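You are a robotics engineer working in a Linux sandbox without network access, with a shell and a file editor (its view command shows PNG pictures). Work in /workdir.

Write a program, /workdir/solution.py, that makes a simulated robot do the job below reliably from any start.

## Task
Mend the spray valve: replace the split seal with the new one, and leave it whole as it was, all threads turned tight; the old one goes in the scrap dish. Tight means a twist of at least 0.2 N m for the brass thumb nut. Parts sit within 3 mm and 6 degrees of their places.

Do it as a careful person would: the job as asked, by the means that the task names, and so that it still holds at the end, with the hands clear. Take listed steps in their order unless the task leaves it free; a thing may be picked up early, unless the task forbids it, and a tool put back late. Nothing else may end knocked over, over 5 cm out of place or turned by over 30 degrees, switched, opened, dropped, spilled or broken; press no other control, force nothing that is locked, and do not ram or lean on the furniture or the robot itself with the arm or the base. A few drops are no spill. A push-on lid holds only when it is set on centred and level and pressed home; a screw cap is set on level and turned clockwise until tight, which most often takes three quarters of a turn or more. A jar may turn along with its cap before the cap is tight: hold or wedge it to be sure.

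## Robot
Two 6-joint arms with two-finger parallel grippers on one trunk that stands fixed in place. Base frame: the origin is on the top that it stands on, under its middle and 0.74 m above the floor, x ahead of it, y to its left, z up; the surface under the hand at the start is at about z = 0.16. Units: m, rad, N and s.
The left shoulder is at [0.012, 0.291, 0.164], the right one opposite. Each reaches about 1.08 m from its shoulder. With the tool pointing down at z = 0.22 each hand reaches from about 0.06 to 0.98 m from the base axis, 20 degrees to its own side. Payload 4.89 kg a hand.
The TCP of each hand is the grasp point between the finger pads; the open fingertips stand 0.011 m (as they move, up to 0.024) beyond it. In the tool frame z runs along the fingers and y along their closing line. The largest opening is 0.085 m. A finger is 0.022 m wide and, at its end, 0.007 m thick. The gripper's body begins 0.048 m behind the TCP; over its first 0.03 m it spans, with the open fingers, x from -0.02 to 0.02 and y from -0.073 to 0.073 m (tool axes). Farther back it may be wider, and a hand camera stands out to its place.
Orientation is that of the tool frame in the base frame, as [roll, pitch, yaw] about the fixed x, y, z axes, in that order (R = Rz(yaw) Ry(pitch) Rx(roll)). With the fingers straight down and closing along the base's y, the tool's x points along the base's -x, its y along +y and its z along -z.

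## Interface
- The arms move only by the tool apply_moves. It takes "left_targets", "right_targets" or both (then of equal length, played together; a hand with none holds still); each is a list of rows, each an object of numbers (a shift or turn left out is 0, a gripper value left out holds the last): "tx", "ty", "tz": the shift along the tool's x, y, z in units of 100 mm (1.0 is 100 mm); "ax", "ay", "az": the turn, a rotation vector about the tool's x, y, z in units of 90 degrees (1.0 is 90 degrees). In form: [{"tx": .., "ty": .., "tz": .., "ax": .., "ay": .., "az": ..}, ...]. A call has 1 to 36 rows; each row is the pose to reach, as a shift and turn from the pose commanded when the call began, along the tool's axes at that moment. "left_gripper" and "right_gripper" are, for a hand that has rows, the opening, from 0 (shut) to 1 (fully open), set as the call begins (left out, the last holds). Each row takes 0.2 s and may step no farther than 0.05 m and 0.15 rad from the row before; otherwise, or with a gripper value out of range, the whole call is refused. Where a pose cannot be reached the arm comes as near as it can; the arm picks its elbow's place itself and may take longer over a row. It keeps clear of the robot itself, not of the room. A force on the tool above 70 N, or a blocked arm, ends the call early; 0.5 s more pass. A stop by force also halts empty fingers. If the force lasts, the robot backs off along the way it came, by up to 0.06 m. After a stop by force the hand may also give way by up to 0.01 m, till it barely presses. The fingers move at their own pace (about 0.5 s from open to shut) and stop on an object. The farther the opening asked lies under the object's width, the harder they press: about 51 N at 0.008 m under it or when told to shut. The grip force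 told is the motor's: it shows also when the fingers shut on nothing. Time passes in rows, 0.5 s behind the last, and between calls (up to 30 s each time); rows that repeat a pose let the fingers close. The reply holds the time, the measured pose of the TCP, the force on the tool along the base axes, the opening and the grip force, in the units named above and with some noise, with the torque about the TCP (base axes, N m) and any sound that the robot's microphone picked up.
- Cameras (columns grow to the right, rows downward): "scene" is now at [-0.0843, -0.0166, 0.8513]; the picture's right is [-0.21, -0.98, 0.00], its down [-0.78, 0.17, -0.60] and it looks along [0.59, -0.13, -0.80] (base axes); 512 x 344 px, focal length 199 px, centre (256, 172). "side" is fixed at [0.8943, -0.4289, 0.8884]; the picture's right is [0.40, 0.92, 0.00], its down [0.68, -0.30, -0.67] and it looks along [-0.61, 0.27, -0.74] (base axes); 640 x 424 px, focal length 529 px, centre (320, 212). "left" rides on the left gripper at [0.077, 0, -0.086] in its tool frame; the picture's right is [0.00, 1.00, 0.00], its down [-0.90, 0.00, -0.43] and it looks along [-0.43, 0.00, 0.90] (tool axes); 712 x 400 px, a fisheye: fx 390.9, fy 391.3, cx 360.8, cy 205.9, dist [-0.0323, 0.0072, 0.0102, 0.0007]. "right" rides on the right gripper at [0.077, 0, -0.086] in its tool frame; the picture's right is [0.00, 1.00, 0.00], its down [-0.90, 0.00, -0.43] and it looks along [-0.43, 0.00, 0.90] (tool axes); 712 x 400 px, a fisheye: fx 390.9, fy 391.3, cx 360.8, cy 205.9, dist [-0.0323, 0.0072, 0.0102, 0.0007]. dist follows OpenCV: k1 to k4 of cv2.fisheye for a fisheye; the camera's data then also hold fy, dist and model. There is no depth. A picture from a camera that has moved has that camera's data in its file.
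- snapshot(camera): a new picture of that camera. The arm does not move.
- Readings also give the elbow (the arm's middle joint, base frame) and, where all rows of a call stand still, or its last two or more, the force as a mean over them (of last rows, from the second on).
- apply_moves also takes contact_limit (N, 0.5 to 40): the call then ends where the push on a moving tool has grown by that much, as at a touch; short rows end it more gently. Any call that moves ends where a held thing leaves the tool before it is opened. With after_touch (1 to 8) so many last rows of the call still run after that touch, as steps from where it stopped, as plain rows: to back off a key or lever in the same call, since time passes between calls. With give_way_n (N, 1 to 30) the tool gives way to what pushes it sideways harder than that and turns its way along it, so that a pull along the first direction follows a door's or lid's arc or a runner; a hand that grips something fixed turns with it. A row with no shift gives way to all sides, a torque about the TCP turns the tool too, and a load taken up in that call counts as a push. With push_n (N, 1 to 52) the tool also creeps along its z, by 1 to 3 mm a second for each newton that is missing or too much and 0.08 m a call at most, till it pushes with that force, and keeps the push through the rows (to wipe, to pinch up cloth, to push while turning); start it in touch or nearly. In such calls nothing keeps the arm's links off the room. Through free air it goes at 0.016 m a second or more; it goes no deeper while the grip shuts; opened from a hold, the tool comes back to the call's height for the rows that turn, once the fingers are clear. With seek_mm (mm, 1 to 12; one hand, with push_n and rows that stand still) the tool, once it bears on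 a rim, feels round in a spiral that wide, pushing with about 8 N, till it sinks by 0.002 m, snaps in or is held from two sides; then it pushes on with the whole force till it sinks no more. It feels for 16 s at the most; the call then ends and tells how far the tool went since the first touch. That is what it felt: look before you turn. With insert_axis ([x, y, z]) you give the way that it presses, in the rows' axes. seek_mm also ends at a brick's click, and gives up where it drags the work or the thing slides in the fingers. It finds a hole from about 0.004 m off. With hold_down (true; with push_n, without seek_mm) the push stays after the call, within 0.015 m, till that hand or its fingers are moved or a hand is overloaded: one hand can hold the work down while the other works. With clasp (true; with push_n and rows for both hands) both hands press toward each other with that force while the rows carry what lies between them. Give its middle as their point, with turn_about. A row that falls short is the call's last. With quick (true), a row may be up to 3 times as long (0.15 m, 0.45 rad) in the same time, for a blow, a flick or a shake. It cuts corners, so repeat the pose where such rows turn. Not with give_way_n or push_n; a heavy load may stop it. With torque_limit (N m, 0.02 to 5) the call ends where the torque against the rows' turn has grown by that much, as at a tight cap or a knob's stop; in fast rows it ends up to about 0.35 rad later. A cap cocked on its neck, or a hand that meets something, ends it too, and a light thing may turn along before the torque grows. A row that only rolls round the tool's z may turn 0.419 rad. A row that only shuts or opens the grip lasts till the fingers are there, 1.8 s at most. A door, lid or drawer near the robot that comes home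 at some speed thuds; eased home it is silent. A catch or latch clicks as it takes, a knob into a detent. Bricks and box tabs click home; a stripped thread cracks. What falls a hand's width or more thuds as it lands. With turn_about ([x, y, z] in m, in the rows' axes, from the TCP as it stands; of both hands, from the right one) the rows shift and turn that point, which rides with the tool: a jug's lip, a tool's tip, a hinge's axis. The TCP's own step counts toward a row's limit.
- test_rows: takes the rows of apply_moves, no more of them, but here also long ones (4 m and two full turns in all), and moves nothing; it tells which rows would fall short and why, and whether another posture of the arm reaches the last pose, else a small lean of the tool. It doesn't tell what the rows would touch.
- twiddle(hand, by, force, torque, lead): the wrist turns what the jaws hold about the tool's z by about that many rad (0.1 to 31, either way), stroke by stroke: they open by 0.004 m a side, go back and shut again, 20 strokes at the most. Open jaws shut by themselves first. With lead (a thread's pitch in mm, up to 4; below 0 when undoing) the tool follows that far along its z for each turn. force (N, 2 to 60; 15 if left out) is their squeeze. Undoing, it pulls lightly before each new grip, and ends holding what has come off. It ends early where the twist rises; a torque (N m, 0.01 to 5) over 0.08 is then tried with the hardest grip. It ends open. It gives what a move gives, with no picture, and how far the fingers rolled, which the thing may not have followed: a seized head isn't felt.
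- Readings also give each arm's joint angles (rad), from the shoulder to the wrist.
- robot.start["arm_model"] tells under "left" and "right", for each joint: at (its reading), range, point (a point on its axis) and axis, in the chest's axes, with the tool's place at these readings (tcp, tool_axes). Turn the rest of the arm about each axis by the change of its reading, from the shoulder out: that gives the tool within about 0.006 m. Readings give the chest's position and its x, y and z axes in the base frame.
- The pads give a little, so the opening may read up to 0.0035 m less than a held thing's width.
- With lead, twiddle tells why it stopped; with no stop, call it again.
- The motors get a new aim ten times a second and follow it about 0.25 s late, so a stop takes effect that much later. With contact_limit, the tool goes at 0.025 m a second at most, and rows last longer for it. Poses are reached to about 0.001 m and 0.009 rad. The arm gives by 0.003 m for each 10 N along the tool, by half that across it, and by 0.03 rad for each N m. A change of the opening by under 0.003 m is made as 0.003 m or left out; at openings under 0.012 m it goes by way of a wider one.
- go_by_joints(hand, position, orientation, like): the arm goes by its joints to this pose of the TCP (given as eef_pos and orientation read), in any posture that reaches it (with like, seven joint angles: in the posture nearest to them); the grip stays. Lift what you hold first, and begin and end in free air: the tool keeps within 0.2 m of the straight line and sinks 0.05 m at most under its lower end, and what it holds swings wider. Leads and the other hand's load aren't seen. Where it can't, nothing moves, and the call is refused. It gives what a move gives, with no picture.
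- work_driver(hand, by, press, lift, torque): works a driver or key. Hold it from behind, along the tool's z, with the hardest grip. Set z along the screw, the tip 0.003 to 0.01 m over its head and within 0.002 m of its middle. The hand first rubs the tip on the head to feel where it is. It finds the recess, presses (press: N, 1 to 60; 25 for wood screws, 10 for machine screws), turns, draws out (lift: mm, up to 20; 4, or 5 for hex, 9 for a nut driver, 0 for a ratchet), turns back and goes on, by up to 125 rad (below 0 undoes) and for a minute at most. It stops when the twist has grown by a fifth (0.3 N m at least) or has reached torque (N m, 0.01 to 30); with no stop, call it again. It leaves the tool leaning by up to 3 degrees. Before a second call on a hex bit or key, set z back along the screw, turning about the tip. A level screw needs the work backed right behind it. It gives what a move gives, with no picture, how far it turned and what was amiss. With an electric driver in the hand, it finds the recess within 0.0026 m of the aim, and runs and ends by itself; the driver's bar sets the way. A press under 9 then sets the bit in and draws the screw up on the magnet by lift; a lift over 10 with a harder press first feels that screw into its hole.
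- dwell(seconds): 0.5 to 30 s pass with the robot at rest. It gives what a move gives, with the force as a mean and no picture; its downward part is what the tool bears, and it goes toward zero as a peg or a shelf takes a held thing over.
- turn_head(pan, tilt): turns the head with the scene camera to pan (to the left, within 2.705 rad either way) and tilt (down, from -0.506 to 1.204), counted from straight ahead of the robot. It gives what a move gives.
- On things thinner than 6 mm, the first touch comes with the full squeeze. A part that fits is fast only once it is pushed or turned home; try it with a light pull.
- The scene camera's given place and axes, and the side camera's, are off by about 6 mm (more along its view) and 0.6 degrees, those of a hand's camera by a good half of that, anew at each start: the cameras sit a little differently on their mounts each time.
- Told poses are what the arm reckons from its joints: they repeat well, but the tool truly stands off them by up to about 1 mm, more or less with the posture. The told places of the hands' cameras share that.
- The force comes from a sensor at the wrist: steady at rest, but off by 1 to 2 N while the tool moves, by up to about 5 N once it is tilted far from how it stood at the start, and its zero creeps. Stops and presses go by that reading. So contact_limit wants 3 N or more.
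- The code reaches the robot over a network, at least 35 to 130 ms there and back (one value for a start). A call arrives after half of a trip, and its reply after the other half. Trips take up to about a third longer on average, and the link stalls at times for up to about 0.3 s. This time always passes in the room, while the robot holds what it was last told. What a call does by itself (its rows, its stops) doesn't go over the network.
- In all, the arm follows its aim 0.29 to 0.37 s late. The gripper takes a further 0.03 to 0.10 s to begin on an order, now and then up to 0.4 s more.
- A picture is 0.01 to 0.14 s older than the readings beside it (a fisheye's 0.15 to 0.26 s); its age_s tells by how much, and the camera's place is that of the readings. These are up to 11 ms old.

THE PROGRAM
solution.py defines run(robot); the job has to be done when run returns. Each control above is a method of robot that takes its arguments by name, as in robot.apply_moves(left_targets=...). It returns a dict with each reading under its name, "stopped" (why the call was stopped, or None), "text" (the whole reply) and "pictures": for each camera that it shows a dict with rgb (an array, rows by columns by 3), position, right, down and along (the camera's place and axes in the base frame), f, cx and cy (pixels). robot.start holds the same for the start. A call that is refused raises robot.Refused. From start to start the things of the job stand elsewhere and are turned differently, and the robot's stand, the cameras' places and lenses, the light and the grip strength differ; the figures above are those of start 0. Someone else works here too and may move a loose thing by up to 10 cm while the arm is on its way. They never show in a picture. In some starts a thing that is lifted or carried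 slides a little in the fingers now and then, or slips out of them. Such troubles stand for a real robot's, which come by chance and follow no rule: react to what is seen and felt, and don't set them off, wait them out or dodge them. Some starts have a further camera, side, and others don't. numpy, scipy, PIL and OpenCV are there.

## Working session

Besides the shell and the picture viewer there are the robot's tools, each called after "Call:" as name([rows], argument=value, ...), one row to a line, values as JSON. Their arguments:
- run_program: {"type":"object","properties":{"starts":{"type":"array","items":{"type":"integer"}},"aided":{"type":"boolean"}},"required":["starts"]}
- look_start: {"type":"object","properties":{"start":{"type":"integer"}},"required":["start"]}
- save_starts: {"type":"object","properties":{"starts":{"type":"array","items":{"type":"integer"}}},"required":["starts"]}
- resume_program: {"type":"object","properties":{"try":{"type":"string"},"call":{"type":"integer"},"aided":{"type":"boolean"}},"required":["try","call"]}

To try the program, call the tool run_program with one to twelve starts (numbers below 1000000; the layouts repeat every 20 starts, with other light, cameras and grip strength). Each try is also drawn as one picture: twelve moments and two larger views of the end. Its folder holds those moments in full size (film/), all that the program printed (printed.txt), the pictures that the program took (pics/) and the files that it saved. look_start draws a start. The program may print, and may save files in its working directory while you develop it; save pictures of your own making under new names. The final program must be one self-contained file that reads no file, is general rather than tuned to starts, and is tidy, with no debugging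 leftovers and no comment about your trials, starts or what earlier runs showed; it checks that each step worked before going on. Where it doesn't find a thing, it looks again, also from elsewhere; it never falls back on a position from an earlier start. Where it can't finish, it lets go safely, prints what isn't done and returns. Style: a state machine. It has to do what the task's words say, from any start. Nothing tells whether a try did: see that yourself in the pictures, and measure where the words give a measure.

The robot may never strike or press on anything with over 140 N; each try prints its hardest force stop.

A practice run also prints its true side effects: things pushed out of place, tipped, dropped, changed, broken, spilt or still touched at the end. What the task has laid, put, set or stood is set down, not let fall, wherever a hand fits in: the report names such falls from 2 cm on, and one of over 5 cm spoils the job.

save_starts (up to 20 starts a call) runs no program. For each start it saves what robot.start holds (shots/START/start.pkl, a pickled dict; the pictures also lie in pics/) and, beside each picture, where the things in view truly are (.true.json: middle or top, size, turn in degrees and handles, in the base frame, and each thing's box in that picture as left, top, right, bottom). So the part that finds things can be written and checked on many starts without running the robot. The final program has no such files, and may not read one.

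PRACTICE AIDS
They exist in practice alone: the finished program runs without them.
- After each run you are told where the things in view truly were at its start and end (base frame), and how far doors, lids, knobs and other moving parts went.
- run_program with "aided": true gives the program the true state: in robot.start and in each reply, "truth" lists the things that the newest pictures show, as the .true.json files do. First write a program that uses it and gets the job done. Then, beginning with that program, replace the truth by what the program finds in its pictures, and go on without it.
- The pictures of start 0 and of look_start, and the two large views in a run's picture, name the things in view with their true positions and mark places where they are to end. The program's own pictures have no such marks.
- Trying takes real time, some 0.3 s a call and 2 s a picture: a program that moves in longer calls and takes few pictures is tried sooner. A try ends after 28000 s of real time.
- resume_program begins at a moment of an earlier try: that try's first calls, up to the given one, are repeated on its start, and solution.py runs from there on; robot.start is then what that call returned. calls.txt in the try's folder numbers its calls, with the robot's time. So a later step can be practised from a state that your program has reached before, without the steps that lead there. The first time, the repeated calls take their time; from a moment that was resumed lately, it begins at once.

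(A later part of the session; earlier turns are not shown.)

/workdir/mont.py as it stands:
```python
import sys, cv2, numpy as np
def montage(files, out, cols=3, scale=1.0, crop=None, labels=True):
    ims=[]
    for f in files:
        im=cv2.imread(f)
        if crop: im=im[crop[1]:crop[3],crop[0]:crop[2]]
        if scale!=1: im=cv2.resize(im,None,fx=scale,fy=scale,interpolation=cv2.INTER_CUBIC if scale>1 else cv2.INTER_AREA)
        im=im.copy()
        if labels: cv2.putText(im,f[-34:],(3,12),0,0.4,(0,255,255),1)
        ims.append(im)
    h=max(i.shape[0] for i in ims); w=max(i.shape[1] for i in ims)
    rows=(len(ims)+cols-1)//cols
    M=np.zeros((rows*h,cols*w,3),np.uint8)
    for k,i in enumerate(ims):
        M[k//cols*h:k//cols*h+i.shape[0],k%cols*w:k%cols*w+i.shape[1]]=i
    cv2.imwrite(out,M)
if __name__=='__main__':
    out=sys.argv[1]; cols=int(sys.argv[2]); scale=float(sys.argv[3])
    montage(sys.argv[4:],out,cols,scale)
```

Call:
resume_program(try="005_start0", call=69, aided=true)

```text
start 0: the program ran to its end; ended at 179 s after 63 calls; force stops 0; side effects: none; picture: runs/008_start0/film.png
truly, at the start (base frame, m): clamped spray valve middle [0.287, -0.062, 0.059], turned -106.0 degrees; new seal middle [0.27, -0.272, 0.013], turned 149.0 degrees; spray face middle [0.271, -0.115, 0.1], turned -106.0 degrees; brass thumb nut middle [0.271, -0.115, 0.117], turned -106.0 degrees; spv scrap top [0.326, 0.146, 0.004], turned -123.0 degrees; spray valve leaflet middle [0.519, -0.076, 0.133], turned -90.0 degrees; scrap dish middle [0.326, 0.146, 0.013], turned -123.0 degrees
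truly, at the end (base frame, m): clamped spray valve middle [0.286, -0.062, 0.059], turned -106.0 degrees; new seal middle [0.27, -0.272, 0.013], turned 149.0 degrees; diffuser middle [0.257, -0.264, 0.022], turned -119.0 degrees; spray face middle [0.34, -0.31, 0.018], turned -106.0 degrees; brass thumb nut middle [0.33, -0.23, 0.014], turned 95.0 degrees; split seal middle [0.324, 0.147, 0.009], turned -108.0 degrees; spv scrap top [0.326, 0.146, 0.004], turned -123.0 degrees; spares board middle [0.306, -0.274, 0.004], turned -81.0 degrees; spray valve leaflet middle [0.519, -0.076, 0.133], turned -90.0 degrees; scrap dish middle [0.326, 0.146, 0.013], turned -123.0 degrees; green t-shirt middle [0.342, -0.828, 0.044], its own corners (two of the hem, then the upper outer ends) [[0.247, -0.837, 0.005], [0.352, -0.808, 0.002], [0.261, -0.957, 0.012], [0.272, -0.768, 0.001]], the middle of its top edge [0.453, -0.86, 0.005], 12% lying open

SHORT [ 0.27  -0.272  0.17 ] t: 165.2 | left_eef_pos: [0.2718, -0.2614, 0.1692] | left_orientation: [3.135, 0.007, -1.684] | left_contact_force: [0.3, 0.0, 0.4] | left_wrist_torque: [0.01, 0.06, 0.01] | left_grip_width: 0.0269 | left_grip_force: 0.0 | left_joint angles: [1.08, 0.564, 0.0, 1.295, 1.85, 1.569, 2.538] | left hand out of reach, approached as far as the arm can: row 1 (row 1: the arm would meet the other arm; short by 0.011 m and 0.0 rad) | left joints allow a turn about the tool's z of: [0.0, -0.524]
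     clamped spra [0.286, -0.062, 0.059] y-106.0 t0; new seal [0.27, -0.272, 0.013] y149.0 t0; diffuser [0.257, -0.264, 0.022] y-119.0 t0; spray face [0.34, -0.31, 0.018] y-106.0 t0; brass thumb  [0.33, -0.23, 0.014] y95.0 t0; split seal [0.324, 0.147, 0.009] y-108.0 t0
set t=171.1 eef_pos=[0.2711, -0.1155, 0.114] contact=[0.4, 0.4, 1.2] wrist_t=[0.0, 0.05, 0.03] grip_wi=0.0269 grip_fo=0.3 q6=0.969 stop=stopped in row 1 (left hand): the force on the tool changed by as much 
     clamped spra [0.286, -0.062, 0.059] y-106.0 t0; new seal [0.27, -0.272, 0.013] y149.0 t0; diffuser [0.257, -0.264, 0.022] y-119.0 t0; spray face [0.34, -0.31, 0.018] y-106.0 t0; brass thumb  [0.33, -0.23, 0.014] y95.0 t0; split seal [0.324, 0.147, 0.009] y-108.0 t0
push t=172.5 eef_pos=[0.2711, -0.1156, 0.114] contact=[0.1, 0.4, 3.1] mean fo=[0.02, 0.47, 3.1] wrist_t=[0.04, 0.08, 0.01] grip_wi=0.0269 grip_fo=0.4 q6=0.969 stop=None 
push t=173.8 eef_pos=[0.2711, -0.1156, 0.114] contact=[-0.1, 0.7, 5.7] mean fo=[-0.26, 0.8, 5.51] wrist_t=[0.1, 0.13, 0.01] grip_wi=0.0269 grip_fo=0.7 q6=0.969 stop=None 
push t=175.1 eef_pos=[0.2711, -0.1157, 0.114] contact=[-0.7, 1.1, 8.1] mean fo=[-0.58, 1.23, 8.0] wrist_t=[0.17, 0.12, 0.02] grip_wi=0.0271 grip_fo=1.1 q6=0.969 stop=None 
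push t=176.4 eef_pos=[0.2711, -0.1158, 0.1139] contact=[-1.0, 1.4, 10.5] mean fo=[-0.99, 1.66, 10.5] wrist_t=[0.22, 0.17, 0.04] grip_wi=0.0271 grip_fo=1.2 q6=0.969 stop=None 
     clamped spra [0.286, -0.062, 0.059] y-106.0 t0; new seal [0.27, -0.272, 0.013] y149.0 t0; diffuser [0.257, -0.264, 0.022] y-119.0 t0; spray face [0.34, -0.31, 0.018] y-106.0 t0; brass thumb  [0.33, -0.23, 0.014] y95.0 t0; split seal [0.324, 0.147, 0.009] y-108.0 t0
     clamped spra [0.286, -0.062, 0.059] y-106.0 t0; new seal [0.27, -0.272, 0.013] y149.0 t0; diffuser [0.257, -0.264, 0.022] y-119.0 t0; spray face [0.34, -0.31, 0.018] y-106.0 t0; brass thumb  [0.33, -0.23, 0.014] y95.0 t0; split seal [0.324, 0.147, 0.009] y-108.0 t0
```

```bash
cd /workdir; cat runs/008_start0/printed.txt | sed 's/; diffuser.*split/ split/' | cut -c1-220; tail -1 runs/008_start0/calls.txt; python3 mont.py v/a.png 2 1 $(ls runs/008_start0/pics/*left.png | tail -16 | sed -n '2p;4p;7p;9p;12p;13p;14p;16p')
```

```text
SHORT [ 0.25 -0.32  0.17] t: 120.9 | left_eef_pos: [0.2571, -0.2583, 0.17] | left_orientation: [-3.142, 0.0, 3.14] | left_contact_force: [0.8, 0.6, 0.1] | left_wrist_torque: [-0.06, 0.12, 0.0] | left_grip_width: 0.0377 |
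SHORT [ 0.25 -0.32  0.05] t: 121.8 | left_eef_pos: [0.2563, -0.2645, 0.1573] | left_orientation: [-3.142, 0.0, 3.14] | left_contact_force: [0.2, -0.2, -0.2] | left_wrist_torque: [0.05, 0.05, 0.0] | left_grip_width: 0.037
SHORT [ 0.25 -0.32  0.02] t: 122.7 | left_eef_pos: [0.2568, -0.2642, 0.1575] | left_orientation: [-3.142, 0.0, 3.14] | left_contact_force: [0.1, 0.1, 0.2] | left_wrist_torque: [-0.01, 0.02, 0.0] | left_grip_width: 0.0377
set t=122.7 eef_pos=[0.2568, -0.2642, 0.1575] contact=[0.1, 0.1, 0.2] wrist_t=[-0.01, 0.02, 0.0] grip_wi=0.0377 grip_fo=19.3 q6=1.1 stop=None 
SHORT [ 0.25 -0.32  0.17] t: 124.7 | left_eef_pos: [0.2568, -0.2642, 0.1575] | left_orientation: [-3.142, 0.0, 3.14] | left_contact_force: [0.2, 0.3, 0.3] | left_wrist_torque: [-0.01, 0.03, 0.01] | left_grip_width: 0.049
grip t=128.8 eef_pos=[0.27, -0.1152, 0.1156] contact=[0.5, 0.2, 0.7] mean fo=[0.37, 0.12, 0.55] wrist_t=[-0.02, 0.08, 0.0] grip_wi=0.0336 grip_fo=16.2 q6=0.96 stop=None 
grip t=129.8 eef_pos=[0.27, -0.1152, 0.1156] contact=[0.4, 0.2, 0.9] mean fo=[0.38, 0.06, 0.63] wrist_t=[-0.01, 0.05, 0.0] grip_wi=0.0336 grip_fo=28.7 q6=0.96 stop=None 
     clamped spra [0.286, -0.062, 0.059] y-106.0 t0; new seal [0.27, -0.272, 0.013] y149.0 t0 split seal [0.271, -0.115, 0.095] y-106.0 t0
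grip t=131.4 eef_pos=[0.27, -0.1152, 0.1156] contact=[0.3, 0.0, 0.5] mean fo=[0.39, 0.12, 0.68] wrist_t=[0.03, 0.06, 0.0] grip_wi=0.0336 grip_fo=49.3 q6=0.96 stop=None 
     clamped spra [0.286, -0.062, 0.059] y-106.0 t0; new seal [0.27, -0.272, 0.013] y149.0 t0 split seal [0.271, -0.115, 0.095] y-106.0 t0
lift t=132.8 eef_pos=[0.2697, -0.1151, 0.1165] contact=[0.0, 0.6, 0.3] mean fo=[0.03, 0.37, 0.45] wrist_t=[-0.08, 0.03, 0.02] grip_wi=0.0336 grip_fo=49.7 q6=0.96 stop=None 
lift t=134.1 eef_pos=[0.27, -0.1153, 0.1174] contact=[0.0, 0.4, 0.3] mean fo=[0.02, 0.29, 0.23] wrist_t=[-0.04, 0.02, 0.0] grip_wi=0.0336 grip_fo=49.4 q6=0.96 stop=None 
lift t=135.4 eef_pos=[0.27, -0.1152, 0.1184] contact=[0.0, 0.2, 0.2] mean fo=[0.01, 0.15, 0.12] wrist_t=[-0.03, 0.03, 0.0] grip_wi=0.0336 grip_fo=50.0 q6=0.96 stop=None 
lift t=136.7 eef_pos=[0.2701, -0.1152, 0.1195] contact=[0.0, 0.1, -0.2] mean fo=[-0.11, 0.17, 0.03] wrist_t=[0.01, 0.02, -0.01] grip_wi=0.0336 grip_fo=50.5 q6=0.96 stop=None 
lift t=138.0 eef_pos=[0.2699, -0.1153, 0.1204] contact=[0.2, 0.0, 0.2] mean fo=[0.14, -0.04, -0.02] wrist_t=[0.01, 0.05, 0.0] grip_wi=0.0336 grip_fo=49.8 q6=0.96 stop=None 
lift t=139.3 eef_pos=[0.2701, -0.1153, 0.1211] contact=[0.4, -0.4, -0.4] mean fo=[0.35, -0.27, -0.35] wrist_t=[0.08, 0.07, -0.01] grip_wi=0.0336 grip_fo=49.8 q6=0.96 stop=None 
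lift t=140.6 eef_pos=[0.27, -0.1153, 0.1226] contact=[0.2, 0.2, -0.4] mean fo=[0.19, 0.03, -0.39] wrist_t=[0.02, 0.05, 0.01] grip_wi=0.0336 grip_fo=49.4 q6=0.96 stop=None 
lift t=141.9 eef_pos=[0.2699, -0.1152, 0.1233] contact=[0.3, 0.1, -0.3] mean fo=[0.22, 0.22, -0.29] wrist_t=[0.0, 0.05, -0.01] grip_wi=0.0336 grip_fo=49.4 q6=0.96 stop=None 
     clamped spra [0.286, -0.062, 0.059] y-106.0 t0; new seal [0.27, -0.272, 0.013] y149.0 t0 split seal [0.271, -0.115, 0.102] y-106.0 t0
lift t=143.7 eef_pos=[0.2697, -0.1151, 0.1704] contact=[0.1, 0.1, -0.3] wrist_t=[-0.02, 0.02, 0.0] grip_wi=0.024 grip_fo=6.8 q6=0.96 stop=None 
     clamped spra [0.286, -0.062, 0.059] y-106.0 t0 [0.2, 0.1, 0.118] [0.0, 0.119]; new seal [0.27, -0.272, 0.013] y149.0 t0 [0.035, 0.033, 0.009] [0.008, 0.017] split seal [0.271, -0.115, 0.147] y-107.0 t0 [0.035, 0.033
     clamped spra [0.286, -0.062, 0.059] y-106.0 t0; new seal [0.27, -0.272, 0.013] y149.0 t0 split seal [0.324, 0.147, 0.147] y-107.0 t0
set t=149.1 eef_pos=[0.3238, 0.1467, 0.031] contact=[0.1, 0.3, -0.3] wrist_t=[-0.03, 0.01, -0.01] grip_wi=0.024 grip_fo=5.6 q6=0.44 stop=stopped in row 1 (left hand): the force on the tool changed by as much 
     clamped spra [0.286, -0.062, 0.059] y-106.0 t0; new seal [0.27, -0.272, 0.013] y149.0 t0 split seal [0.324, 0.147, 0.011] y-108.0 t0
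     clamped spra [0.286, -0.062, 0.059] y-106.0 t0; new seal [0.27, -0.272, 0.013] y149.0 t0 split seal [0.324, 0.147, 0.009] y-108.0 t0
     clamped spra [0.286, -0.062, 0.059] y-106.0 t0; new seal [0.27, -0.272, 0.013] y149.0 t0 split seal [0.324, 0.147, 0.009] y-108.0 t0
     clamped spra [0.286, -0.062, 0.059] y-106.0 t0; new seal [0.27, -0.272, 0.013] y149.0 t0 split seal [0.324, 0.147, 0.009] y-108.0 t0
SHORT [ 0.27  -0.272  0.17 ] t: 160.5 | left_eef_pos: [0.2718, -0.2615, 0.1691] | left_orientation: [3.134, 0.007, -1.682] | left_contact_force: [0.3, 0.6, -0.1] | left_wrist_torque: [-0.06, 0.08, 0.01] | left_grip_width
SHORT [ 0.27       -0.272       0.03333402] t: 161.4 | left_eef_pos: [0.2719, -0.2614, 0.1692] | left_orientation: [3.134, 0.007, -1.684] | left_contact_force: [0.3, 0.8, -0.2] | left_wrist_torque: [-0.08, 0.06, 0.0] | l
     clamped spra [0.286, -0.062, 0.059] y-106.0 t0; new seal [0.27, -0.272, 0.013] y149.0 t0 split seal [0.324, 0.147, 0.009] y-108.0 t0
grip t=162.6 eef_pos=[0.2718, -0.2613, 0.1692] contact=[0.5, 0.2, 0.2] mean fo=[0.36, 0.24, 0.12] wrist_t=[-0.01, 0.08, 0.01] grip_wi=0.0295 grip_fo=0.1 q6=2.541 stop=None 
     clamped spra [0.286, -0.062, 0.059] y-106.0 t0; new seal [0.27, -0.272, 0.013] y149.0 t0 split seal [0.324, 0.147, 0.009] y-108.0 t0
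grip t=164.2 eef_pos=[0.2719, -0.2614, 0.1692] contact=[0.2, 0.3, 0.5] mean fo=[0.21, 0.14, 0.35] wrist_t=[-0.03, 0.04, 0.01] grip_wi=0.0269 grip_fo=0.0 q6=2.538 stop=None 
     clamped spra [0.286, -0.062, 0.059] y-106.0 t0; new seal [0.27, -0.272, 0.013] y149.0 t0 split seal [0.324, 0.147, 0.009] y-108.0 t0
SHORT [ 0.27  -0.272  0.17 ] t: 165.2 | left_eef_pos: [0.2718, -0.2614, 0.1692] | left_orientation: [3.135, 0.007, -1.684] | left_contact_force: [0.3, 0.0, 0.4] | left_wrist_torque: [0.01, 0.06, 0.01] | left_grip_width: 
     clamped spra [0.286, -0.062, 0.059] y-106.0 t0; new seal [0.27, -0.272, 0.013] y149.0 t0 split seal [0.324, 0.147, 0.009] y-108.0 t0
set t=171.1 eef_pos=[0.2711, -0.1155, 0.114] contact=[0.4, 0.4, 1.2] wrist_t=[0.0, 0.05, 0.03] grip_wi=0.0269 grip_fo=0.3 q6=0.969 stop=stopped in row 1 (left hand): the force on the tool changed by as much 
     clamped spra [0.286, -0.062, 0.059] y-106.0 t0; new seal [0.27, -0.272, 0.013] y149.0 t0 split seal [0.324, 0.147, 0.009] y-108.0 t0
push t=172.5 eef_pos=[0.2711, -0.1156, 0.114] contact=[0.1, 0.4, 3.1] mean fo=[0.02, 0.47, 3.1] wrist_t=[0.04, 0.08, 0.01] grip_wi=0.0269 grip_fo=0.4 q6=0.969 stop=None 
push t=173.8 eef_pos=[0.2711, -0.1156, 0.114] contact=[-0.1, 0.7, 5.7] mean fo=[-0.26, 0.8, 5.51] wrist_t=[0.1, 0.13, 0.01] grip_wi=0.0269 grip_fo=0.7 q6=0.969 stop=None 
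push t=175.1 eef_pos=[0.2711, -0.1157, 0.114] contact=[-0.7, 1.1, 8.1] mean fo=[-0.58, 1.23, 8.0] wrist_t=[0.17, 0.12, 0.02] grip_wi=0.0271 grip_fo=1.1 q6=0.969 stop=None 
push t=176.4 eef_pos=[0.2711, -0.1158, 0.1139] contact=[-1.0, 1.4, 10.5] mean fo=[-0.99, 1.66, 10.5] wrist_t=[0.22, 0.17, 0.04] grip_wi=0.0271 grip_fo=1.2 q6=0.969 stop=None 
     clamped spra [0.286, -0.062, 0.059] y-106.0 t0; new seal [0.27, -0.272, 0.013] y149.0 t0 split seal [0.324, 0.147, 0.009] y-108.0 t0
     clamped spra [0.286, -0.062, 0.059] y-106.0 t0; new seal [0.27, -0.272, 0.013] y149.0 t0 split seal [0.324, 0.147, 0.009] y-108.0 t0
132 179.2 s snapshot
```

View /workdir/v/a.png

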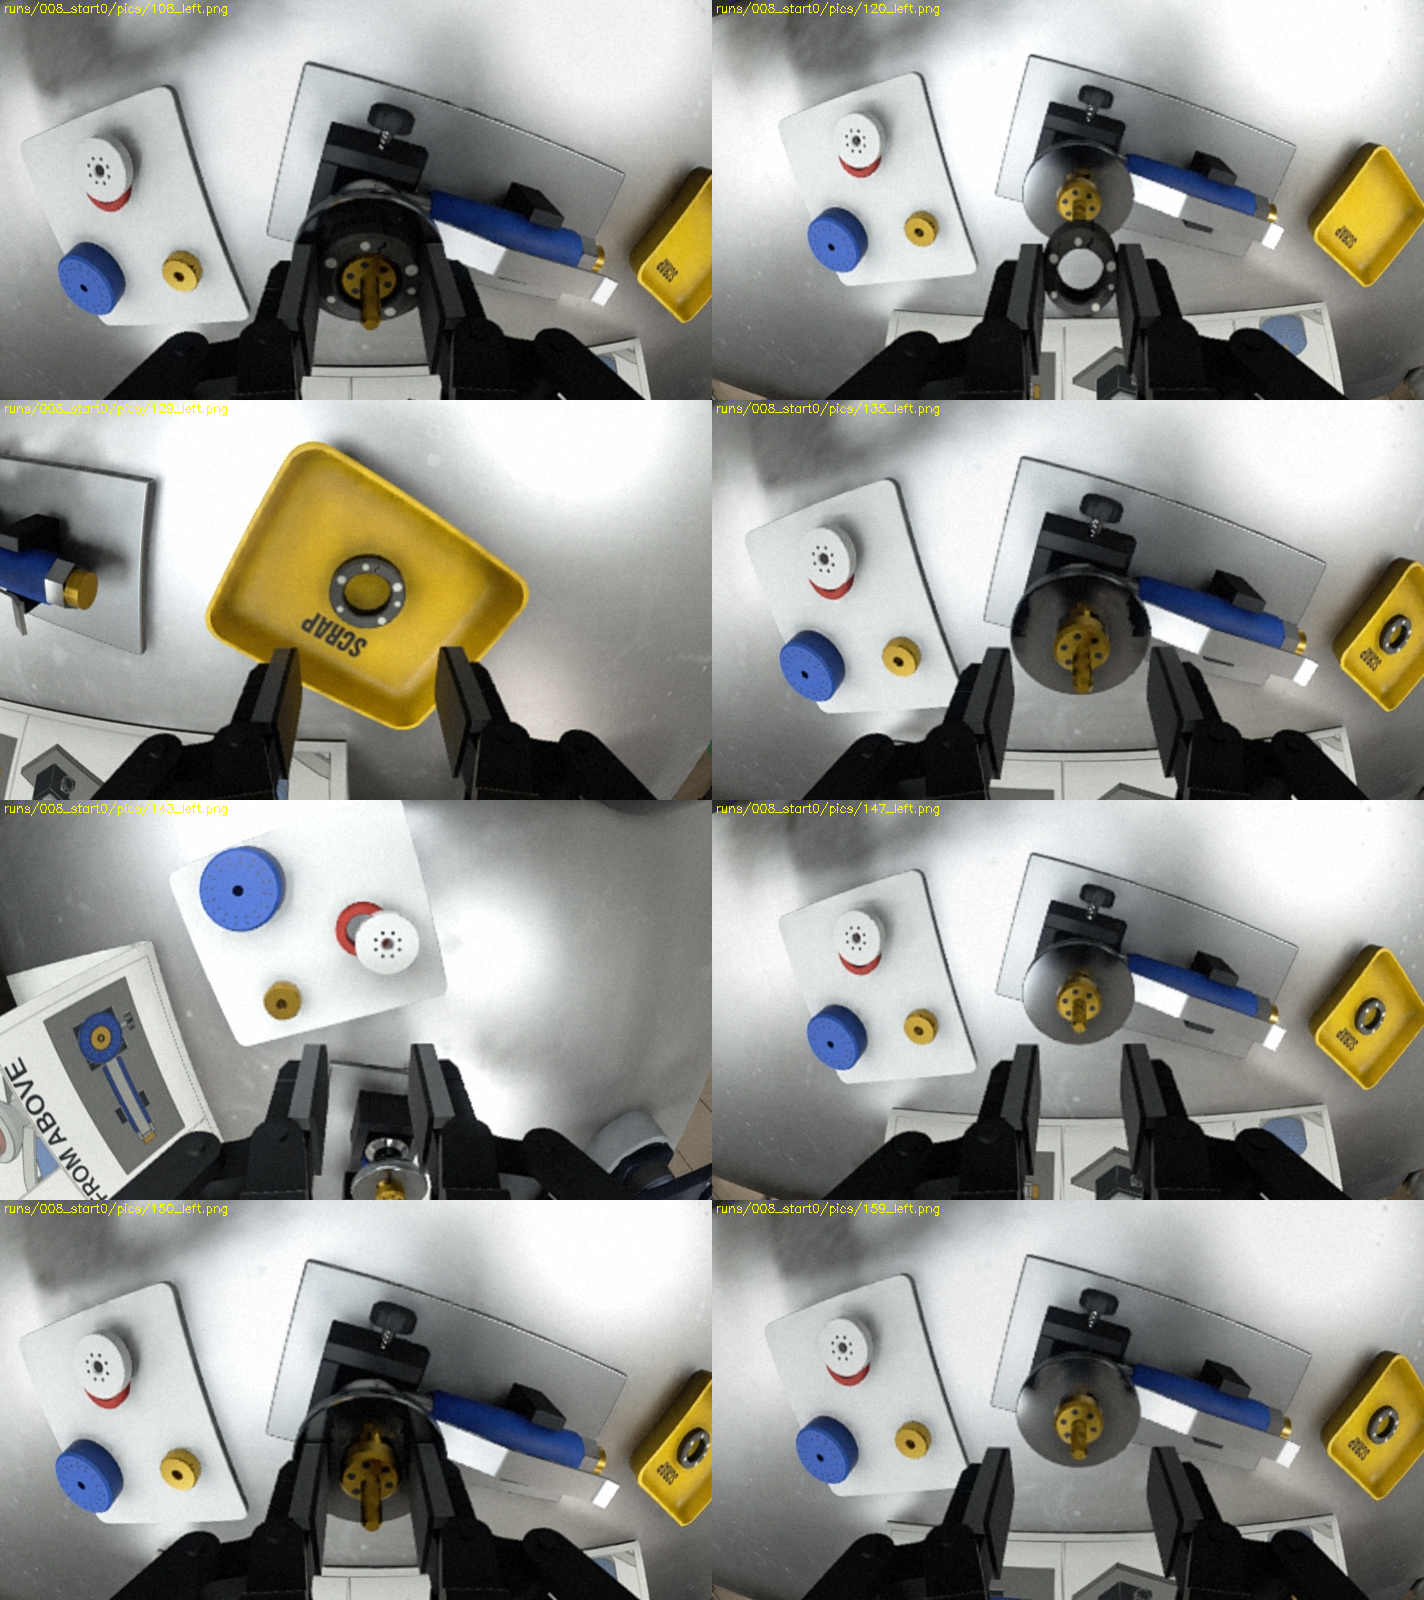

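```bash
cd /workdir; df -h . | tail -1; cat > motion.py <<'E'
import numpy as np, cv2, pickle
from scipy.spatial.transform import Rotation

DOWN = Rotation.from_euler("xyz", [np.pi, 0.0, np.pi])
FULL_OPENING = 0.085

def upright(yaw, lean=(0.0, 0.0, 0.0)):
    return Rotation.from_rotvec(lean) * Rotation.from_euler("z", yaw) * DOWN

def tip(w):
    return 0.011+np.sqrt(0.0571**2-(0.03706-(0.085-w)/2)**2)-0.04346

class Arm:
    def __init__(self, robot, side):
        self.robot, self.side = robot, side
        self.reply = robot.start
        self.base = np.array(robot.start["arm_model"][side]["point"][0][:2]) if "arm_model" in robot.start else np.array([0.06, 0.42 if side=='left' else -0.42])
        q=self.read("joint angles")
        self.yaw = (q[6]-q[0]) if side=='left' else (q[0]-q[6])
        self.adopt()
    def read(self, name): return self.reply[f"{self.side}_{name}"]
    @property
    def at(self): return np.array(self.read("eef_pos"))
    @property
    def turn(self): return Rotation.from_euler("xyz", self.read("orientation"))
    @property
    def width(self): return self.read("grip_width")
    def adopt(self):
        self.pos = self.at
        twist = (self.turn * DOWN.inv()).apply([1, 0, 0])
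        self.yaw += (np.arctan2(twist[1], twist[0]) - self.yaw + np.pi) % (2 * np.pi) - np.pi
        self.lean = (self.turn * upright(self.yaw).inv()).as_rotvec()
    def send(self, poses, opening=None, **limits):
        back = upright(self.yaw, self.lean).inv()
        rows = []
        for pos, yaw, lean in poses:
            shift = back.apply(pos - self.pos) * 10
            if np.allclose(lean, self.lean) and np.linalg.norm(lean) < 1e-6:
                turn = np.array([0, 0, self.yaw - yaw])
            else:
                turn = (back * upright(yaw, lean)).as_rotvec()
            rows.append(dict(zip(("tx", "ty", "tz", "ax", "ay", "az"), map(float, [*shift, *(turn / (np.pi / 2))]))))
        order = {f"{self.side}_targets": rows}
        if opening is not None: order[f"{self.side}_gripper"] = float(np.clip(opening / FULL_OPENING, 0, 1))
        self.reply = self.robot.apply_moves(**order, **limits)
        short = any("out of reach" in k for k in self.reply)
        if short: print('SHORT', [f'{k}: {v}' for k,v in self.reply.items() if 'out of reach' in k], poses[-1][:2])
        if self.reply["stopped"] or short or "push_n" in limits:
            lean, yaw = self.lean, self.yaw
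            steady = all(abs(y - yaw) < 1e-9 and np.allclose(l, lean) for _, y, l in poses)
            level = all(np.allclose(l, lean) for _, y, l in poses)
            self.adopt()
            if steady: self.yaw = yaw
            if level: self.lean = lean
            return False
        self.pos, self.yaw, self.lean = poses[-1]
        return True
    def move(self, pos=None, yaw=None, lean=None, opening=None, step=0.045, turn=None, rest=0, **limits):
        pos = self.pos if pos is None else np.array(pos, float)
        yaw = self.yaw if yaw is None else yaw
        lean = self.lean if lean is None else np.array(lean, float)
        way, tilt = np.linalg.norm(pos - self.pos), np.linalg.norm(lean - self.lean)
        if turn is None: turn = 0.41 if way < 0.002 and tilt < 1e-6 and np.linalg.norm(lean) < 1e-6 else 0.14
        n = max(1, int(np.ceil(max(way / step, (abs(yaw - self.yaw) + tilt) / turn))))
        poses = [(self.pos + (pos - self.pos) * s, self.yaw + (yaw - self.yaw) * s, self.lean + (lean - self.lean) * s) for s in np.arange(1, n + 1) / n]
        poses += poses[-1:] * rest
        size = 36 if turn > 0.15 else 20
        for k in range(0, len(poses), size):
            if not self.send(poses[k:k + size], opening, **limits): return False
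        return True
    def grip(self, opening): return self.move(opening=opening)
    def settle(self, xy, tol=0.00015):
        for k in range(4):
            miss = np.array([*(xy - self.at[:2]), 0])
            print('   settle', np.round(miss[:2]*1000,2))
            if np.linalg.norm(miss) < tol: break
            self.move(self.pos + miss, rest=1)

def short(A):
    r=A.reply
    keys=['t','left_eef_pos','left_contact_force','left_mean force','left_wrist_torque','left_grip_width','left_grip_force']
    return ' '.join(f"{k.replace('left_','')[:3]}={r[k]}" for k in keys if k in r).replace(', ',',')+f" q6={r['left_joint angles'][6]} "+(str(r['stopped'])[15:75] if r['stopped'] else '')+' '.join(f'{k}={v}' for k,v in r.items() if not k.startswith(('left','right','chest','head','truth','pictures','text','stopped')) and k!='t')

LOG=[]; TRUTH={}
def snap(A, tag, cam='left', show=()):
    r=A.robot.snapshot(camera=cam)
    T={t['name']:t for t in r.get('truth',[])}
    TRUTH.update(T)
    LOG.append(dict(tag=tag,cam=cam,pos=A.at,ori=A.read('orientation'),width=A.width,truth=T,t=r.get('t')))
    pickle.dump(LOG,open('log.pkl','wb'))
    if show: print('    ',tag,'; '.join(f"{n[:12]} {t.get('centre')} y{t.get('yaw')} t{t.get('tilt')}" for n,t in T.items() if any(s in n for s in show)))
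    return T

def park(R):
    R.move([*R.pos[:2], 0.40], yaw=0, lean=[0,0,0])
    d = R.pos[:2] - R.base
    a0, r0 = np.arctan2(d[1], d[0]), np.linalg.norm(d)
    a1, r1 = -2.25, 0.53
    n = int(np.ceil((a0 - a1) / 0.075))
    poses = [(np.array([*(R.base + (r0 + (r1 - r0) * s) * np.array([np.cos(a0 + (a1 - a0) * s), np.sin(a0 + (a1 - a0) * s)])), 0.40]), (a1 - a0) * s, np.zeros(3)) for s in np.arange(1, n + 1) / n]
    for k in range(0, n, 20): R.send(poses[k:k + 20])
    print('parked', R.at, R.read('joint angles'), R.read('elbow'))
def cam_over(xy, yaw, z):
    return [xy[0] + 0.077 * np.cos(yaw), xy[1] + 0.077 * np.sin(yaw), z]
E
cat > body.py <<'E'
def C(n): return np.array(TRUTH[n]['centre'],float)
def yaw_at(p):
    d=p[:2]-np.array([0.06,-0.42])
    return -0.9 if np.linalg.norm(d)<0.25 else 0.0
def put(L,p,off,name,w):
    y=yaw_at(p)
    L.move(cam_over(p,y,0.17),y,rest=1); snap(L,'carry_'+name,show=(name,))
    L.move([*p,0.17]); L.move([*p,0.008+off+0.008])
    L.move([*p,off-0.005],contact_limit=3.5); print('set',short(L))
    snap(L,'set_'+name); L.grip(w); L.move([*p,0.10],rest=1); snap(L,'left_'+name,show=(name,)); L.move([*p,0.17])
def take(L,name,w0,w1,hz):
    for k in range(3):
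        p=C(name); y=yaw_at(p)
        L.move([*L.pos[:2],0.17],opening=w0); L.move(cam_over(p,y,0.17),y,rest=1); snap(L,'high_'+name,show=(name,))
        if np.linalg.norm(C(name)-p)<0.003: break
    p=C(name); z0=TRUTH[name]['foot_top_z'][0]
    L.move([*p[:2],0.17]); L.move([*p[:2],0.085],rest=1); snap(L,'hover_'+name)
    L.move([*p[:2],max(z0,0)+hz+tip(w1)],rest=1); L.settle(C(name)[:2],0.0003); snap(L,'around_'+name)
    L.grip(w1); print('grip',name,short(L)); snap(L,'gripped_'+name)
    L.move([*p[:2],0.17],step=0.03,rest=1); print('lift',short(L)); snap(L,'held_'+name,show=(name,))
def fit(L,name,V,zend,off):
    L.move(cam_over(V,0,0.17),0,rest=1); snap(L,'valve_before_'+name,show=(name,'valve'))
    t=TRUTH['clamped spray valve']
    L.move([*V,0.17]); L.move([*V,0.119+off+0.003],rest=1); L.settle(V); snap(L,'over_'+name,show=(name,))
    L.move(L.pos+[0,0,zend+off-0.004-L.pos[2]],contact_limit=3.5); print('fit',name,short(L),'gap',round(L.at[2]-off-zend,4)); snap(L,'fitted_'+name,show=(name,))
    if L.at[2]-off-zend>0.003 and name!='new seal':
        L.move(rest=2,push_n=8,seek_mm=3); print('seek',short(L),'gap',round(L.at[2]-off-zend,4)); snap(L,'sought_'+name,show=(name,))
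def run(robot):
    L=Arm(robot,'left'); R=Arm(robot,'right')
    TRUTH.update({t['name']:t for t in robot.start['truth']})
    park(R)
    L.reply=R.reply
    L.move([*L.pos[:2],0.40],0,[0,0,0],opening=0.085)
    for y in (0.10,-0.20):
        L.move([0.30,y,0.32],0,[0,0.44,0],rest=1); snap(L,'overview')
    snap(L,'scene','scene')
    V=C('brass thumb nut')[:2]
    L.move(cam_over(V,0,0.25),0,[0,0,0],rest=1); snap(L,'cal')
    V=C('brass thumb nut')[:2]
    for y in (0,1.3,-1.3):
        L.move(cam_over(V,y,0.16),y,rest=1); snap(L,'cal')
    L.move([*V,0.22],rest=1); snap(L,'cal')
    L.move([*V,0.145],rest=1); snap(L,'cal')
    for y in (1.5,0,-2.0,-3.6):
        L.move(yaw=y,rest=1); snap(L,'cal')
    q1=L.read('joint angles')[0]; ya,yb=-2.7-q1,2.7-q1
    L.move(yaw=ya,opening=0.036)
    L.move([*V,0.1125+tip(0.026)],rest=1); L.settle(V)
    for k in range(8):
        L.grip(0.021)
        L.move(L.pos+[0,0,0.00086 if k<7 else 0],yb)
        if k==7: break
        L.grip(0.034); L.move(yaw=ya)
    V=L.at[:2]
    L.move(L.pos+[0,0,0.002],rest=2); print('pull',short(L))
    L.move([*V,0.17]); L.move(yaw=0,rest=1); snap(L,'held_nut',show=('nut','valve'))
    b=TRUTH['spares board']; a=np.radians(b['yaw']); M=np.array([[np.cos(a),-np.sin(a)],[np.sin(a),np.cos(a)]])
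    spots=sorted([np.array(b['centre'][:2])+M@[i*0.042,j*0.052] for i in (-1,1) for j in (-1,1)],key=lambda s:np.linalg.norm(s-C('new seal')[:2]))[1:]
    put(L,spots[0],0.026,'nut',0.042)
    L.move(cam_over(V,0,0.17),0,opening=0.068,rest=1); snap(L,'valve_face'); L.move([*V,0.17]); L.move([*V,0.096+tip(0.05)],rest=1); snap(L,'on_face')
    L.grip(0.047); L.move([*V,0.17],step=0.015,rest=1); print('lift',short(L)); snap(L,'held_face',show=('face',))
    put(L,spots[2],0.027,'face',0.066)
    L.move(cam_over(V,0,0.17),0,opening=0.054,rest=1); snap(L,'valve_diffuser'); L.move([*V,0.17]); L.move([*V,0.1005+tip(0.037)],rest=1); snap(L,'on_diffuser')
    L.grip(0.034); L.move([*V,0.17],step=0.015,rest=1); print('lift',short(L)); snap(L,'held_diffuser',show=('diffuser',))
    put(L,spots[1],0.025,'diffuser',0.053)
    L.move(cam_over(V,0,0.17),0,opening=0.048,rest=1); snap(L,'valve_split'); L.move([*V,0.17]); L.move([*V,0.0912+tip(0.026)],rest=1); snap(L,'on_split')
    L.grip(0.025); L.move([*V,0.17],step=0.01,rest=1); print('lift',short(L)); snap(L,'held_split',show=('split',))
    put(L,C('scrap dish')[:2],0.025,'split',0.046)
    take(L,'new seal',0.05,0.030,0.0012)
    fit(L,'new seal',V,0.090,tip(0.030)+0.0012)
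    L.grip(0.046); L.move([*V,0.15],rest=1); snap(L,'after_seal',show=('new seal',))
    take(L,'diffuser',0.054,0.034,0.0015)
    fit(L,'diffuser',V,0.099,tip(0.034)+0.0015)
    L.grip(0.052); L.move([*V,0.15],rest=1); snap(L,'after_diffuser',show=('diffuser',))
    take(L,'spray face',0.068,0.047,0.006)
    fit(L,'spray face',V,0.0905,tip(0.047)+0.006)
    L.grip(0.066); L.move([*V,0.15],rest=1); snap(L,'after_face',show=('face',))
    take(L,'brass thumb nut',0.042,0.021,0.002)
    fit(L,'brass thumb nut',V,0.117,tip(0.021)+0.002)
E
cat motion.py body.py > solution.py
```

```text
/dev/vda        252G  1.5G   80G   2% /
```

Call:
run_program(starts=[0], aided=true)

```text
start 0: the program ran to its end; ended at 272 s after 233 calls; force stops 0; side effects: spv nut is still touched; picture: runs/009_start0/film.png
truly, at the start (base frame, m): clamped spray valve middle [0.287, -0.062, 0.059], turned -106.0 degrees; new seal middle [0.27, -0.272, 0.013], turned 149.0 degrees; spray face middle [0.271, -0.115, 0.1], turned -106.0 degrees; brass thumb nut middle [0.271, -0.115, 0.117], turned -106.0 degrees; spv scrap top [0.326, 0.146, 0.004], turned -123.0 degrees; spray valve leaflet middle [0.519, -0.076, 0.133], turned -90.0 degrees; scrap dish middle [0.326, 0.146, 0.013], turned -123.0 degrees
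truly, at the end (base frame, m): clamped spray valve middle [0.286, -0.062, 0.059], turned -106.0 degrees; new seal middle [0.271, -0.115, 0.095], turned 147.0 degrees; spray face middle [0.271, -0.116, 0.101], turned -105.0 degrees; brass thumb nut middle [0.271, -0.115, 0.123], turned 95.0 degrees; split seal middle [0.326, 0.147, 0.009], turned -108.0 degrees; spv scrap top [0.326, 0.146, 0.004], turned -123.0 degrees; spares board middle [0.306, -0.274, 0.004], turned -81.0 degrees; spray valve leaflet middle [0.519, -0.076, 0.133], turned -90.0 degrees; scrap dish middle [0.326, 0.146, 0.013], turned -123.0 degrees
0.2 -0.3]
   settle [0.6 0.7]
     over_diffuser diffuser [0.271, -0.115, 0.127] y-108.0 t0
fit diffuser t=223.4 eef=[0.271,-0.1154,0.1238] con=[0.5,0.0,0.7] wri=[0.0,0.05,0.02] gri=0.0372 gri=19.9 q6=0.958 1 (left hand): the force on the tool changed by as much as w gap -0.0002
     fitted_diffuser diffuser [0.271, -0.115, 0.104] y-108.0 t0
     after_diffuser diffuser [0.271, -0.115, 0.104] y-108.0 t0
     high_spray face spray face [0.364, -0.307, 0.018] y-105.0 t0
   settle [-0.1 -0.3]
   settle [-0.2 -0.2]
grip spray face t=235.6 eef=[0.3642,-0.3068,0.036] con=[0.1,0.1,0.1] mea=[0.19,0.09,0.29] wri=[0.02,0.01,0.0] gri=0.0504 gri=20.2 q6=1.002 
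lift t=237.6 eef=[0.3641,-0.3068,0.1701] con=[0.4,0.2,-0.6] wri=[-0.02,0.05,-0.01] gri=0.0504 gri=20.5 q6=1.002 
     held_spray face spray face [0.364, -0.307, 0.152] y-105.0 t0
     valve_before_spray face clamped spra [0.286, -0.062, 0.059] y-106.0 t0; spray face [0.348, -0.115, 0.152] y-105.0 t0; spray valve  [0.519, -0.076, 0.133] y-90.0 t0
   settle [-0.2  0.1]
   settle [-0.2  0. ]
   settle [-0.2  0. ]
   settle [ 0.7 -0.3]
     over_spray face spray face [0.271, -0.115, 0.132] y-105.0 t0
fit spray face t=248.7 eef=[0.2711,-0.1157,0.1183] con=[0.3,-0.6,0.6] wri=[0.1,0.02,0.02] gri=0.0504 gri=21.2 q6=0.958 1 (left hand): the force on the tool changed by as much as w gap 0.0001
     fitted_spray face spray face [0.271, -0.116, 0.101] y-105.0 t0
     after_face spray face [0.271, -0.116, 0.101] y-105.0 t0
     high_brass thumb nut brass thumb  [0.261, -0.323, 0.014] y43.0 t0
   settle [-0.2  0.2]
grip brass thumb nut t=259.9 eef=[0.2612,-0.3232,0.0344] con=[0.5,0.2,0.8] mea=[0.5,0.22,0.78] wri=[0.02,0.07,0.02] gri=0.0259 gri=21.9 q6=0.232 
lift t=261.8 eef=[0.261,-0.323,0.1705] con=[0.2,-0.3,-0.9] wri=[0.07,0.03,-0.02] gri=0.0259 gri=22.2 q6=0.232 
     held_brass thumb nut brass thumb  [0.261, -0.323, 0.15] y43.0 t0
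     valve_before_brass thumb nut clamped spra [0.286, -0.062, 0.059] y-106.0 t0; brass thumb  [0.348, -0.115, 0.149] y94.0 t0; spray valve  [0.519, -0.076, 0.133] y-90.0 t0
   settle [ 0.  -0.5]
   settle [0.4 0.5]
   settle [-0.2 -0.7]
   settle [0.3 0.6]
     over_brass thumb nut brass thumb  [0.272, -0.115, 0.128] y94.0 t0
fit brass thumb nut t=272.2 eef=[0.2718,-0.1153,0.1429] con=[0.0,-0.3,0.6] wri=[0.07,0.03,-0.02] gri=0.0259 gri=22.1 q6=0.958 1 (left hand): the force on the tool changed by as much as w gap -0.0005
     fitted_brass thumb nut brass thumb  [0.271, -0.115, 0.123] y95.0 t0
```

```bash
cd /workdir; cat runs/009_start0/printed.txt | cut -c1-230; tail -1 runs/009_start0/calls.txt
```

```text
parked [-0.2725 -0.8342  0.399 ] [-2.501, 0.061, 0.0, 1.375, 1.435, 1.573, -0.503] [0.043, -0.4411, 0.5881]
   settle [-0.1 -0.2]
   settle [-0.1 -0.2]
   settle [-0.1 -0.2]
   settle [-0.1 -0.2]
pull t=115.5 eef=[0.271,-0.1155,0.1448] con=[0.1,-0.3,-0.8] mea=[0.16,-0.07,-0.75] wri=[0.08,0.04,0.01] gri=0.0259 gri=24.9 q6=2.7 
     held_nut clamped spra [0.286, -0.062, 0.059] y-106.0 t0; brass thumb  [0.27, -0.115, 0.15] y94.0 t1; spray valve  [0.519, -0.076, 0.133] y-90.0 t0
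     carry_nut brass thumb  [0.309, -0.383, 0.15] y42.0 t0
set t=124.7 eef=[0.2612,-0.3232,0.0341] con=[0.5,-0.2,0.4] wri=[0.01,0.05,0.04] gri=0.0259 gri=24.7 q6=0.23 1 (left hand): the force on the tool changed by as much as w
     left_nut brass thumb  [0.261, -0.323, 0.014] y43.0 t0
lift t=136.1 eef=[0.2707,-0.1152,0.1705] con=[0.4,0.2,-0.1] wri=[0.0,0.07,-0.02] gri=0.0504 gri=19.6 q6=0.958 
     held_face spray face [0.271, -0.115, 0.154] y-105.0 t0
     carry_face spray face [0.441, -0.307, 0.154] y-105.0 t0
set t=142.3 eef=[0.364,-0.3074,0.0346] con=[0.0,0.3,1.0] wri=[-0.02,0.04,0.02] gri=0.0504 gri=19.6 q6=1.002 1 (left hand): the force on the tool changed by as much as w
     left_face spray face [0.364, -0.307, 0.018] y-105.0 t0
lift t=153.2 eef=[0.2706,-0.1155,0.1703] con=[0.1,0.3,-0.3] wri=[-0.03,0.02,-0.01] gri=0.0377 gri=15.8 q6=0.958 
     held_diffuser diffuser [0.271, -0.115, 0.15] y-106.0 t0
     carry_diffuser diffuser [0.428, -0.224, 0.149] y-106.0 t0
set t=159.0 eef=[0.3511,-0.2251,0.0321] con=[0.2,0.2,0.4] wri=[-0.01,0.02,0.01] gri=0.0372 gri=19.0 q6=0.955 1 (left hand): the force on the tool changed by as much as w
     left_diffuser diffuser [0.351, -0.225, 0.013] y-108.0 t0
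lift t=170.5 eef=[0.2703,-0.1147,0.1705] con=[0.0,0.4,0.1] wri=[-0.05,-0.01,0.0] gri=0.024 gri=6.2 q6=0.958 
     held_split split seal [0.271, -0.115, 0.147] y-108.0 t0
     carry_split split seal [0.403, 0.147, 0.146] y-108.0 t0
set t=176.9 eef=[0.3254,0.1464,0.0312] con=[0.1,-0.1,0.3] wri=[0.04,0.01,0.0] gri=0.024 gri=6.0 q6=0.438 1 (left hand): the force on the tool changed by as much as w
     left_split split seal [0.326, 0.147, 0.009] y-108.0 t0
     high_new seal new seal [0.27, -0.272, 0.013] y149.0 t0
   settle [ 0.  -0.6]
   settle [0.3 0.2]
   settle [0.2 0.2]
grip new seal t=191.6 eef=[0.2699,-0.2721,0.0346] con=[0.4,0.1,2.2] mea=[0.38,0.21,1.55] wri=[0.01,0.07,0.02] gri=0.0305 gri=2.1 q6=1.087 
lift t=193.6 eef=[0.2702,-0.2718,0.1711] con=[0.3,-0.4,-0.5] wri=[0.09,0.04,-0.02] gri=0.0305 gri=2.0 q6=1.087 
     held_new seal new seal [0.27, -0.272, 0.149] y148.0 t0
     valve_before_new seal clamped spra [0.286, -0.062, 0.059] y-106.0 t0; new seal [0.348, -0.115, 0.148] y148.0 t0; spray valve  [0.519, -0.076, 0.133] y-90.0 t0
   settle [-0.1  0. ]
     over_new seal new seal [0.271, -0.115, 0.126] y148.0 t0
fit new seal t=200.0 eef=[0.271,-0.1154,0.116] con=[0.0,0.2,0.8] wri=[-0.03,0.0,0.01] gri=0.0341 gri=17.2 q6=0.958 1 (left hand): the force on the tool changed by as much as w gap 0.001
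     fitted_new seal new seal [0.271, -0.115, 0.095] y148.0 t0
     after_seal new seal [0.271, -0.115, 0.095] y147.0 t0
     high_diffuser diffuser [0.351, -0.225, 0.013] y-108.0 t0
   settle [0. 0.]
grip diffuser t=211.1 eef=[0.351,-0.225,0.0332] con=[0.2,-0.1,0.4] mea=[0.15,-0.11,0.37] wri=[0.05,0.05,0.02] gri=0.0372 gri=19.0 q6=0.953 
lift t=213.1 eef=[0.351,-0.2245,0.1705] con=[0.1,0.1,-0.4] wri=[0.0,0.04,-0.01] gri=0.0372 gri=19.5 q6=0.953 
     held_diffuser diffuser [0.351, -0.224, 0.15] y-108.0 t0
     valve_before_diffuser clamped spra [0.286, -0.062, 0.059] y-106.0 t0; diffuser [0.348, -0.115, 0.149] y-108.0 t0; spray valve  [0.519, -0.076, 0.133] y-90.0 t0
   settle [ 0.3 -0.3]
   settle [-0.9  0. ]
   settle [ 0.2 -0.3]
   settle [0.6 0.7]
     over_diffuser diffuser [0.271, -0.115, 0.127] y-108.0 t0
fit diffuser t=223.4 eef=[0.271,-0.1154,0.1238] con=[0.5,0.0,0.7] wri=[0.0,0.05,0.02] gri=0.0372 gri=19.9 q6=0.958 1 (left hand): the force on the tool changed by as much as w gap -0.0002
     fitted_diffuser diffuser [0.271, -0.115, 0.104] y-108.0 t0
     after_diffuser diffuser [0.271, -0.115, 0.104] y-108.0 t0
     high_spray face spray face [0.364, -0.307, 0.018] y-105.0 t0
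   settle [-0.1 -0.3]
   settle [-0.2 -0.2]
grip spray face t=235.6 eef=[0.3642,-0.3068,0.036] con=[0.1,0.1,0.1] mea=[0.19,0.09,0.29] wri=[0.02,0.01,0.0] gri=0.0504 gri=20.2 q6=1.002 
lift t=237.6 eef=[0.3641,-0.3068,0.1701] con=[0.4,0.2,-0.6] wri=[-0.02,0.05,-0.01] gri=0.0504 gri=20.5 q6=1.002 
     held_spray face spray face [0.364, -0.307, 0.152] y-105.0 t0
     valve_before_spray face clamped spra [0.286, -0.062, 0.059] y-106.0 t0; spray face [0.348, -0.115, 0.152] y-105.0 t0; spray valve  [0.519, -0.076, 0.133] y-90.0 t0
   settle [-0.2  0.1]
   settle [-0.2  0. ]
   settle [-0.2  0. ]
   settle [ 0.7 -0.3]
     over_spray face spray face [0.271, -0.115, 0.132] y-105.0 t0
fit spray face t=248.7 eef=[0.2711,-0.1157,0.1183] con=[0.3,-0.6,0.6] wri=[0.1,0.02,0.02] gri=0.0504 gri=21.2 q6=0.958 1 (left hand): the force on the tool changed by as much as w gap 0.0001
     fitted_spray face spray face [0.271, -0.116, 0.101] y-105.0 t0
     after_face spray face [0.271, -0.116, 0.101] y-105.0 t0
     high_brass thumb nut brass thumb  [0.261, -0.323, 0.014] y43.0 t0
   settle [-0.2  0.2]
grip brass thumb nut t=259.9 eef=[0.2612,-0.3232,0.0344] con=[0.5,0.2,0.8] mea=[0.5,0.22,0.78] wri=[0.02,0.07,0.02] gri=0.0259 gri=21.9 q6=0.232 
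lift t=261.8 eef=[0.261,-0.323,0.1705] con=[0.2,-0.3,-0.9] wri=[0.07,0.03,-0.02] gri=0.0259 gri=22.2 q6=0.232 
     held_brass thumb nut brass thumb  [0.261, -0.323, 0.15] y43.0 t0
     valve_before_brass thumb nut clamped spra [0.286, -0.062, 0.059] y-106.0 t0; brass thumb  [0.348, -0.115, 0.149] y94.0 t0; spray valve  [0.519, -0.076, 0.133] y-90.0 t0
   settle [ 0.  -0.5]
   settle [0.4 0.5]
   settle [-0.2 -0.7]
   settle [0.3 0.6]
     over_brass thumb nut brass thumb  [0.272, -0.115, 0.128] y94.0 t0
fit brass thumb nut t=272.2 eef=[0.2718,-0.1153,0.1429] con=[0.0,-0.3,0.6] wri=[0.07,0.03,-0.02] gri=0.0259 gri=22.1 q6=0.958 1 (left hand): the force on the tool changed by as much as w gap -0.0005
     fitted_brass thumb nut brass thumb  [0.271, -0.115, 0.123] y95.0 t0
233 272.3 s snapshot
```

```bash
cd /workdir; cp body.py body_collect.py; cat > body.py <<'E'
def run(robot):
    L=Arm(robot,'left'); L.lean=np.zeros(3)
    q1=L.read('joint angles')[0]; ya,yb=-2.7-q1,2.7-q1
    S=('nut','valve','face')
    L.move([0.2711,-0.1153,L.pos[2]-0.0005],rest=2); print(short(L))
    L.move(L.pos-[0,0,0.0006],ya,rest=2); print('first',short(L)); snap(L,'a',show=S)
    L.move(L.pos+[0,0,0.0015],rest=2); print('pull',short(L)); snap(L,'a',show=S)
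    L.move(L.pos-[0,0,0.001])
    for k in range(8):
        L.grip(0.034); L.move(yaw=yb); L.grip(0.021)
        ok=L.move(L.pos-[0,0,0.00086],ya,torque_limit=0.08,turn=0.41 if k<4 else 0.15); print('stroke',k,short(L)); snap(L,'a',show=S)
        if not ok: break
    L.grip(0.034); L.move(yaw=1.0,rest=2); print('zero',short(L)); L.grip(0.0)
    for k in range(30):
        L.move(yaw=L.yaw-0.04,rest=2); print(k,short(L))
        if k%3==2: snap(L,'a',show=S)
E
cat motion.py body.py > solution.py
```

```text
(no output)
```

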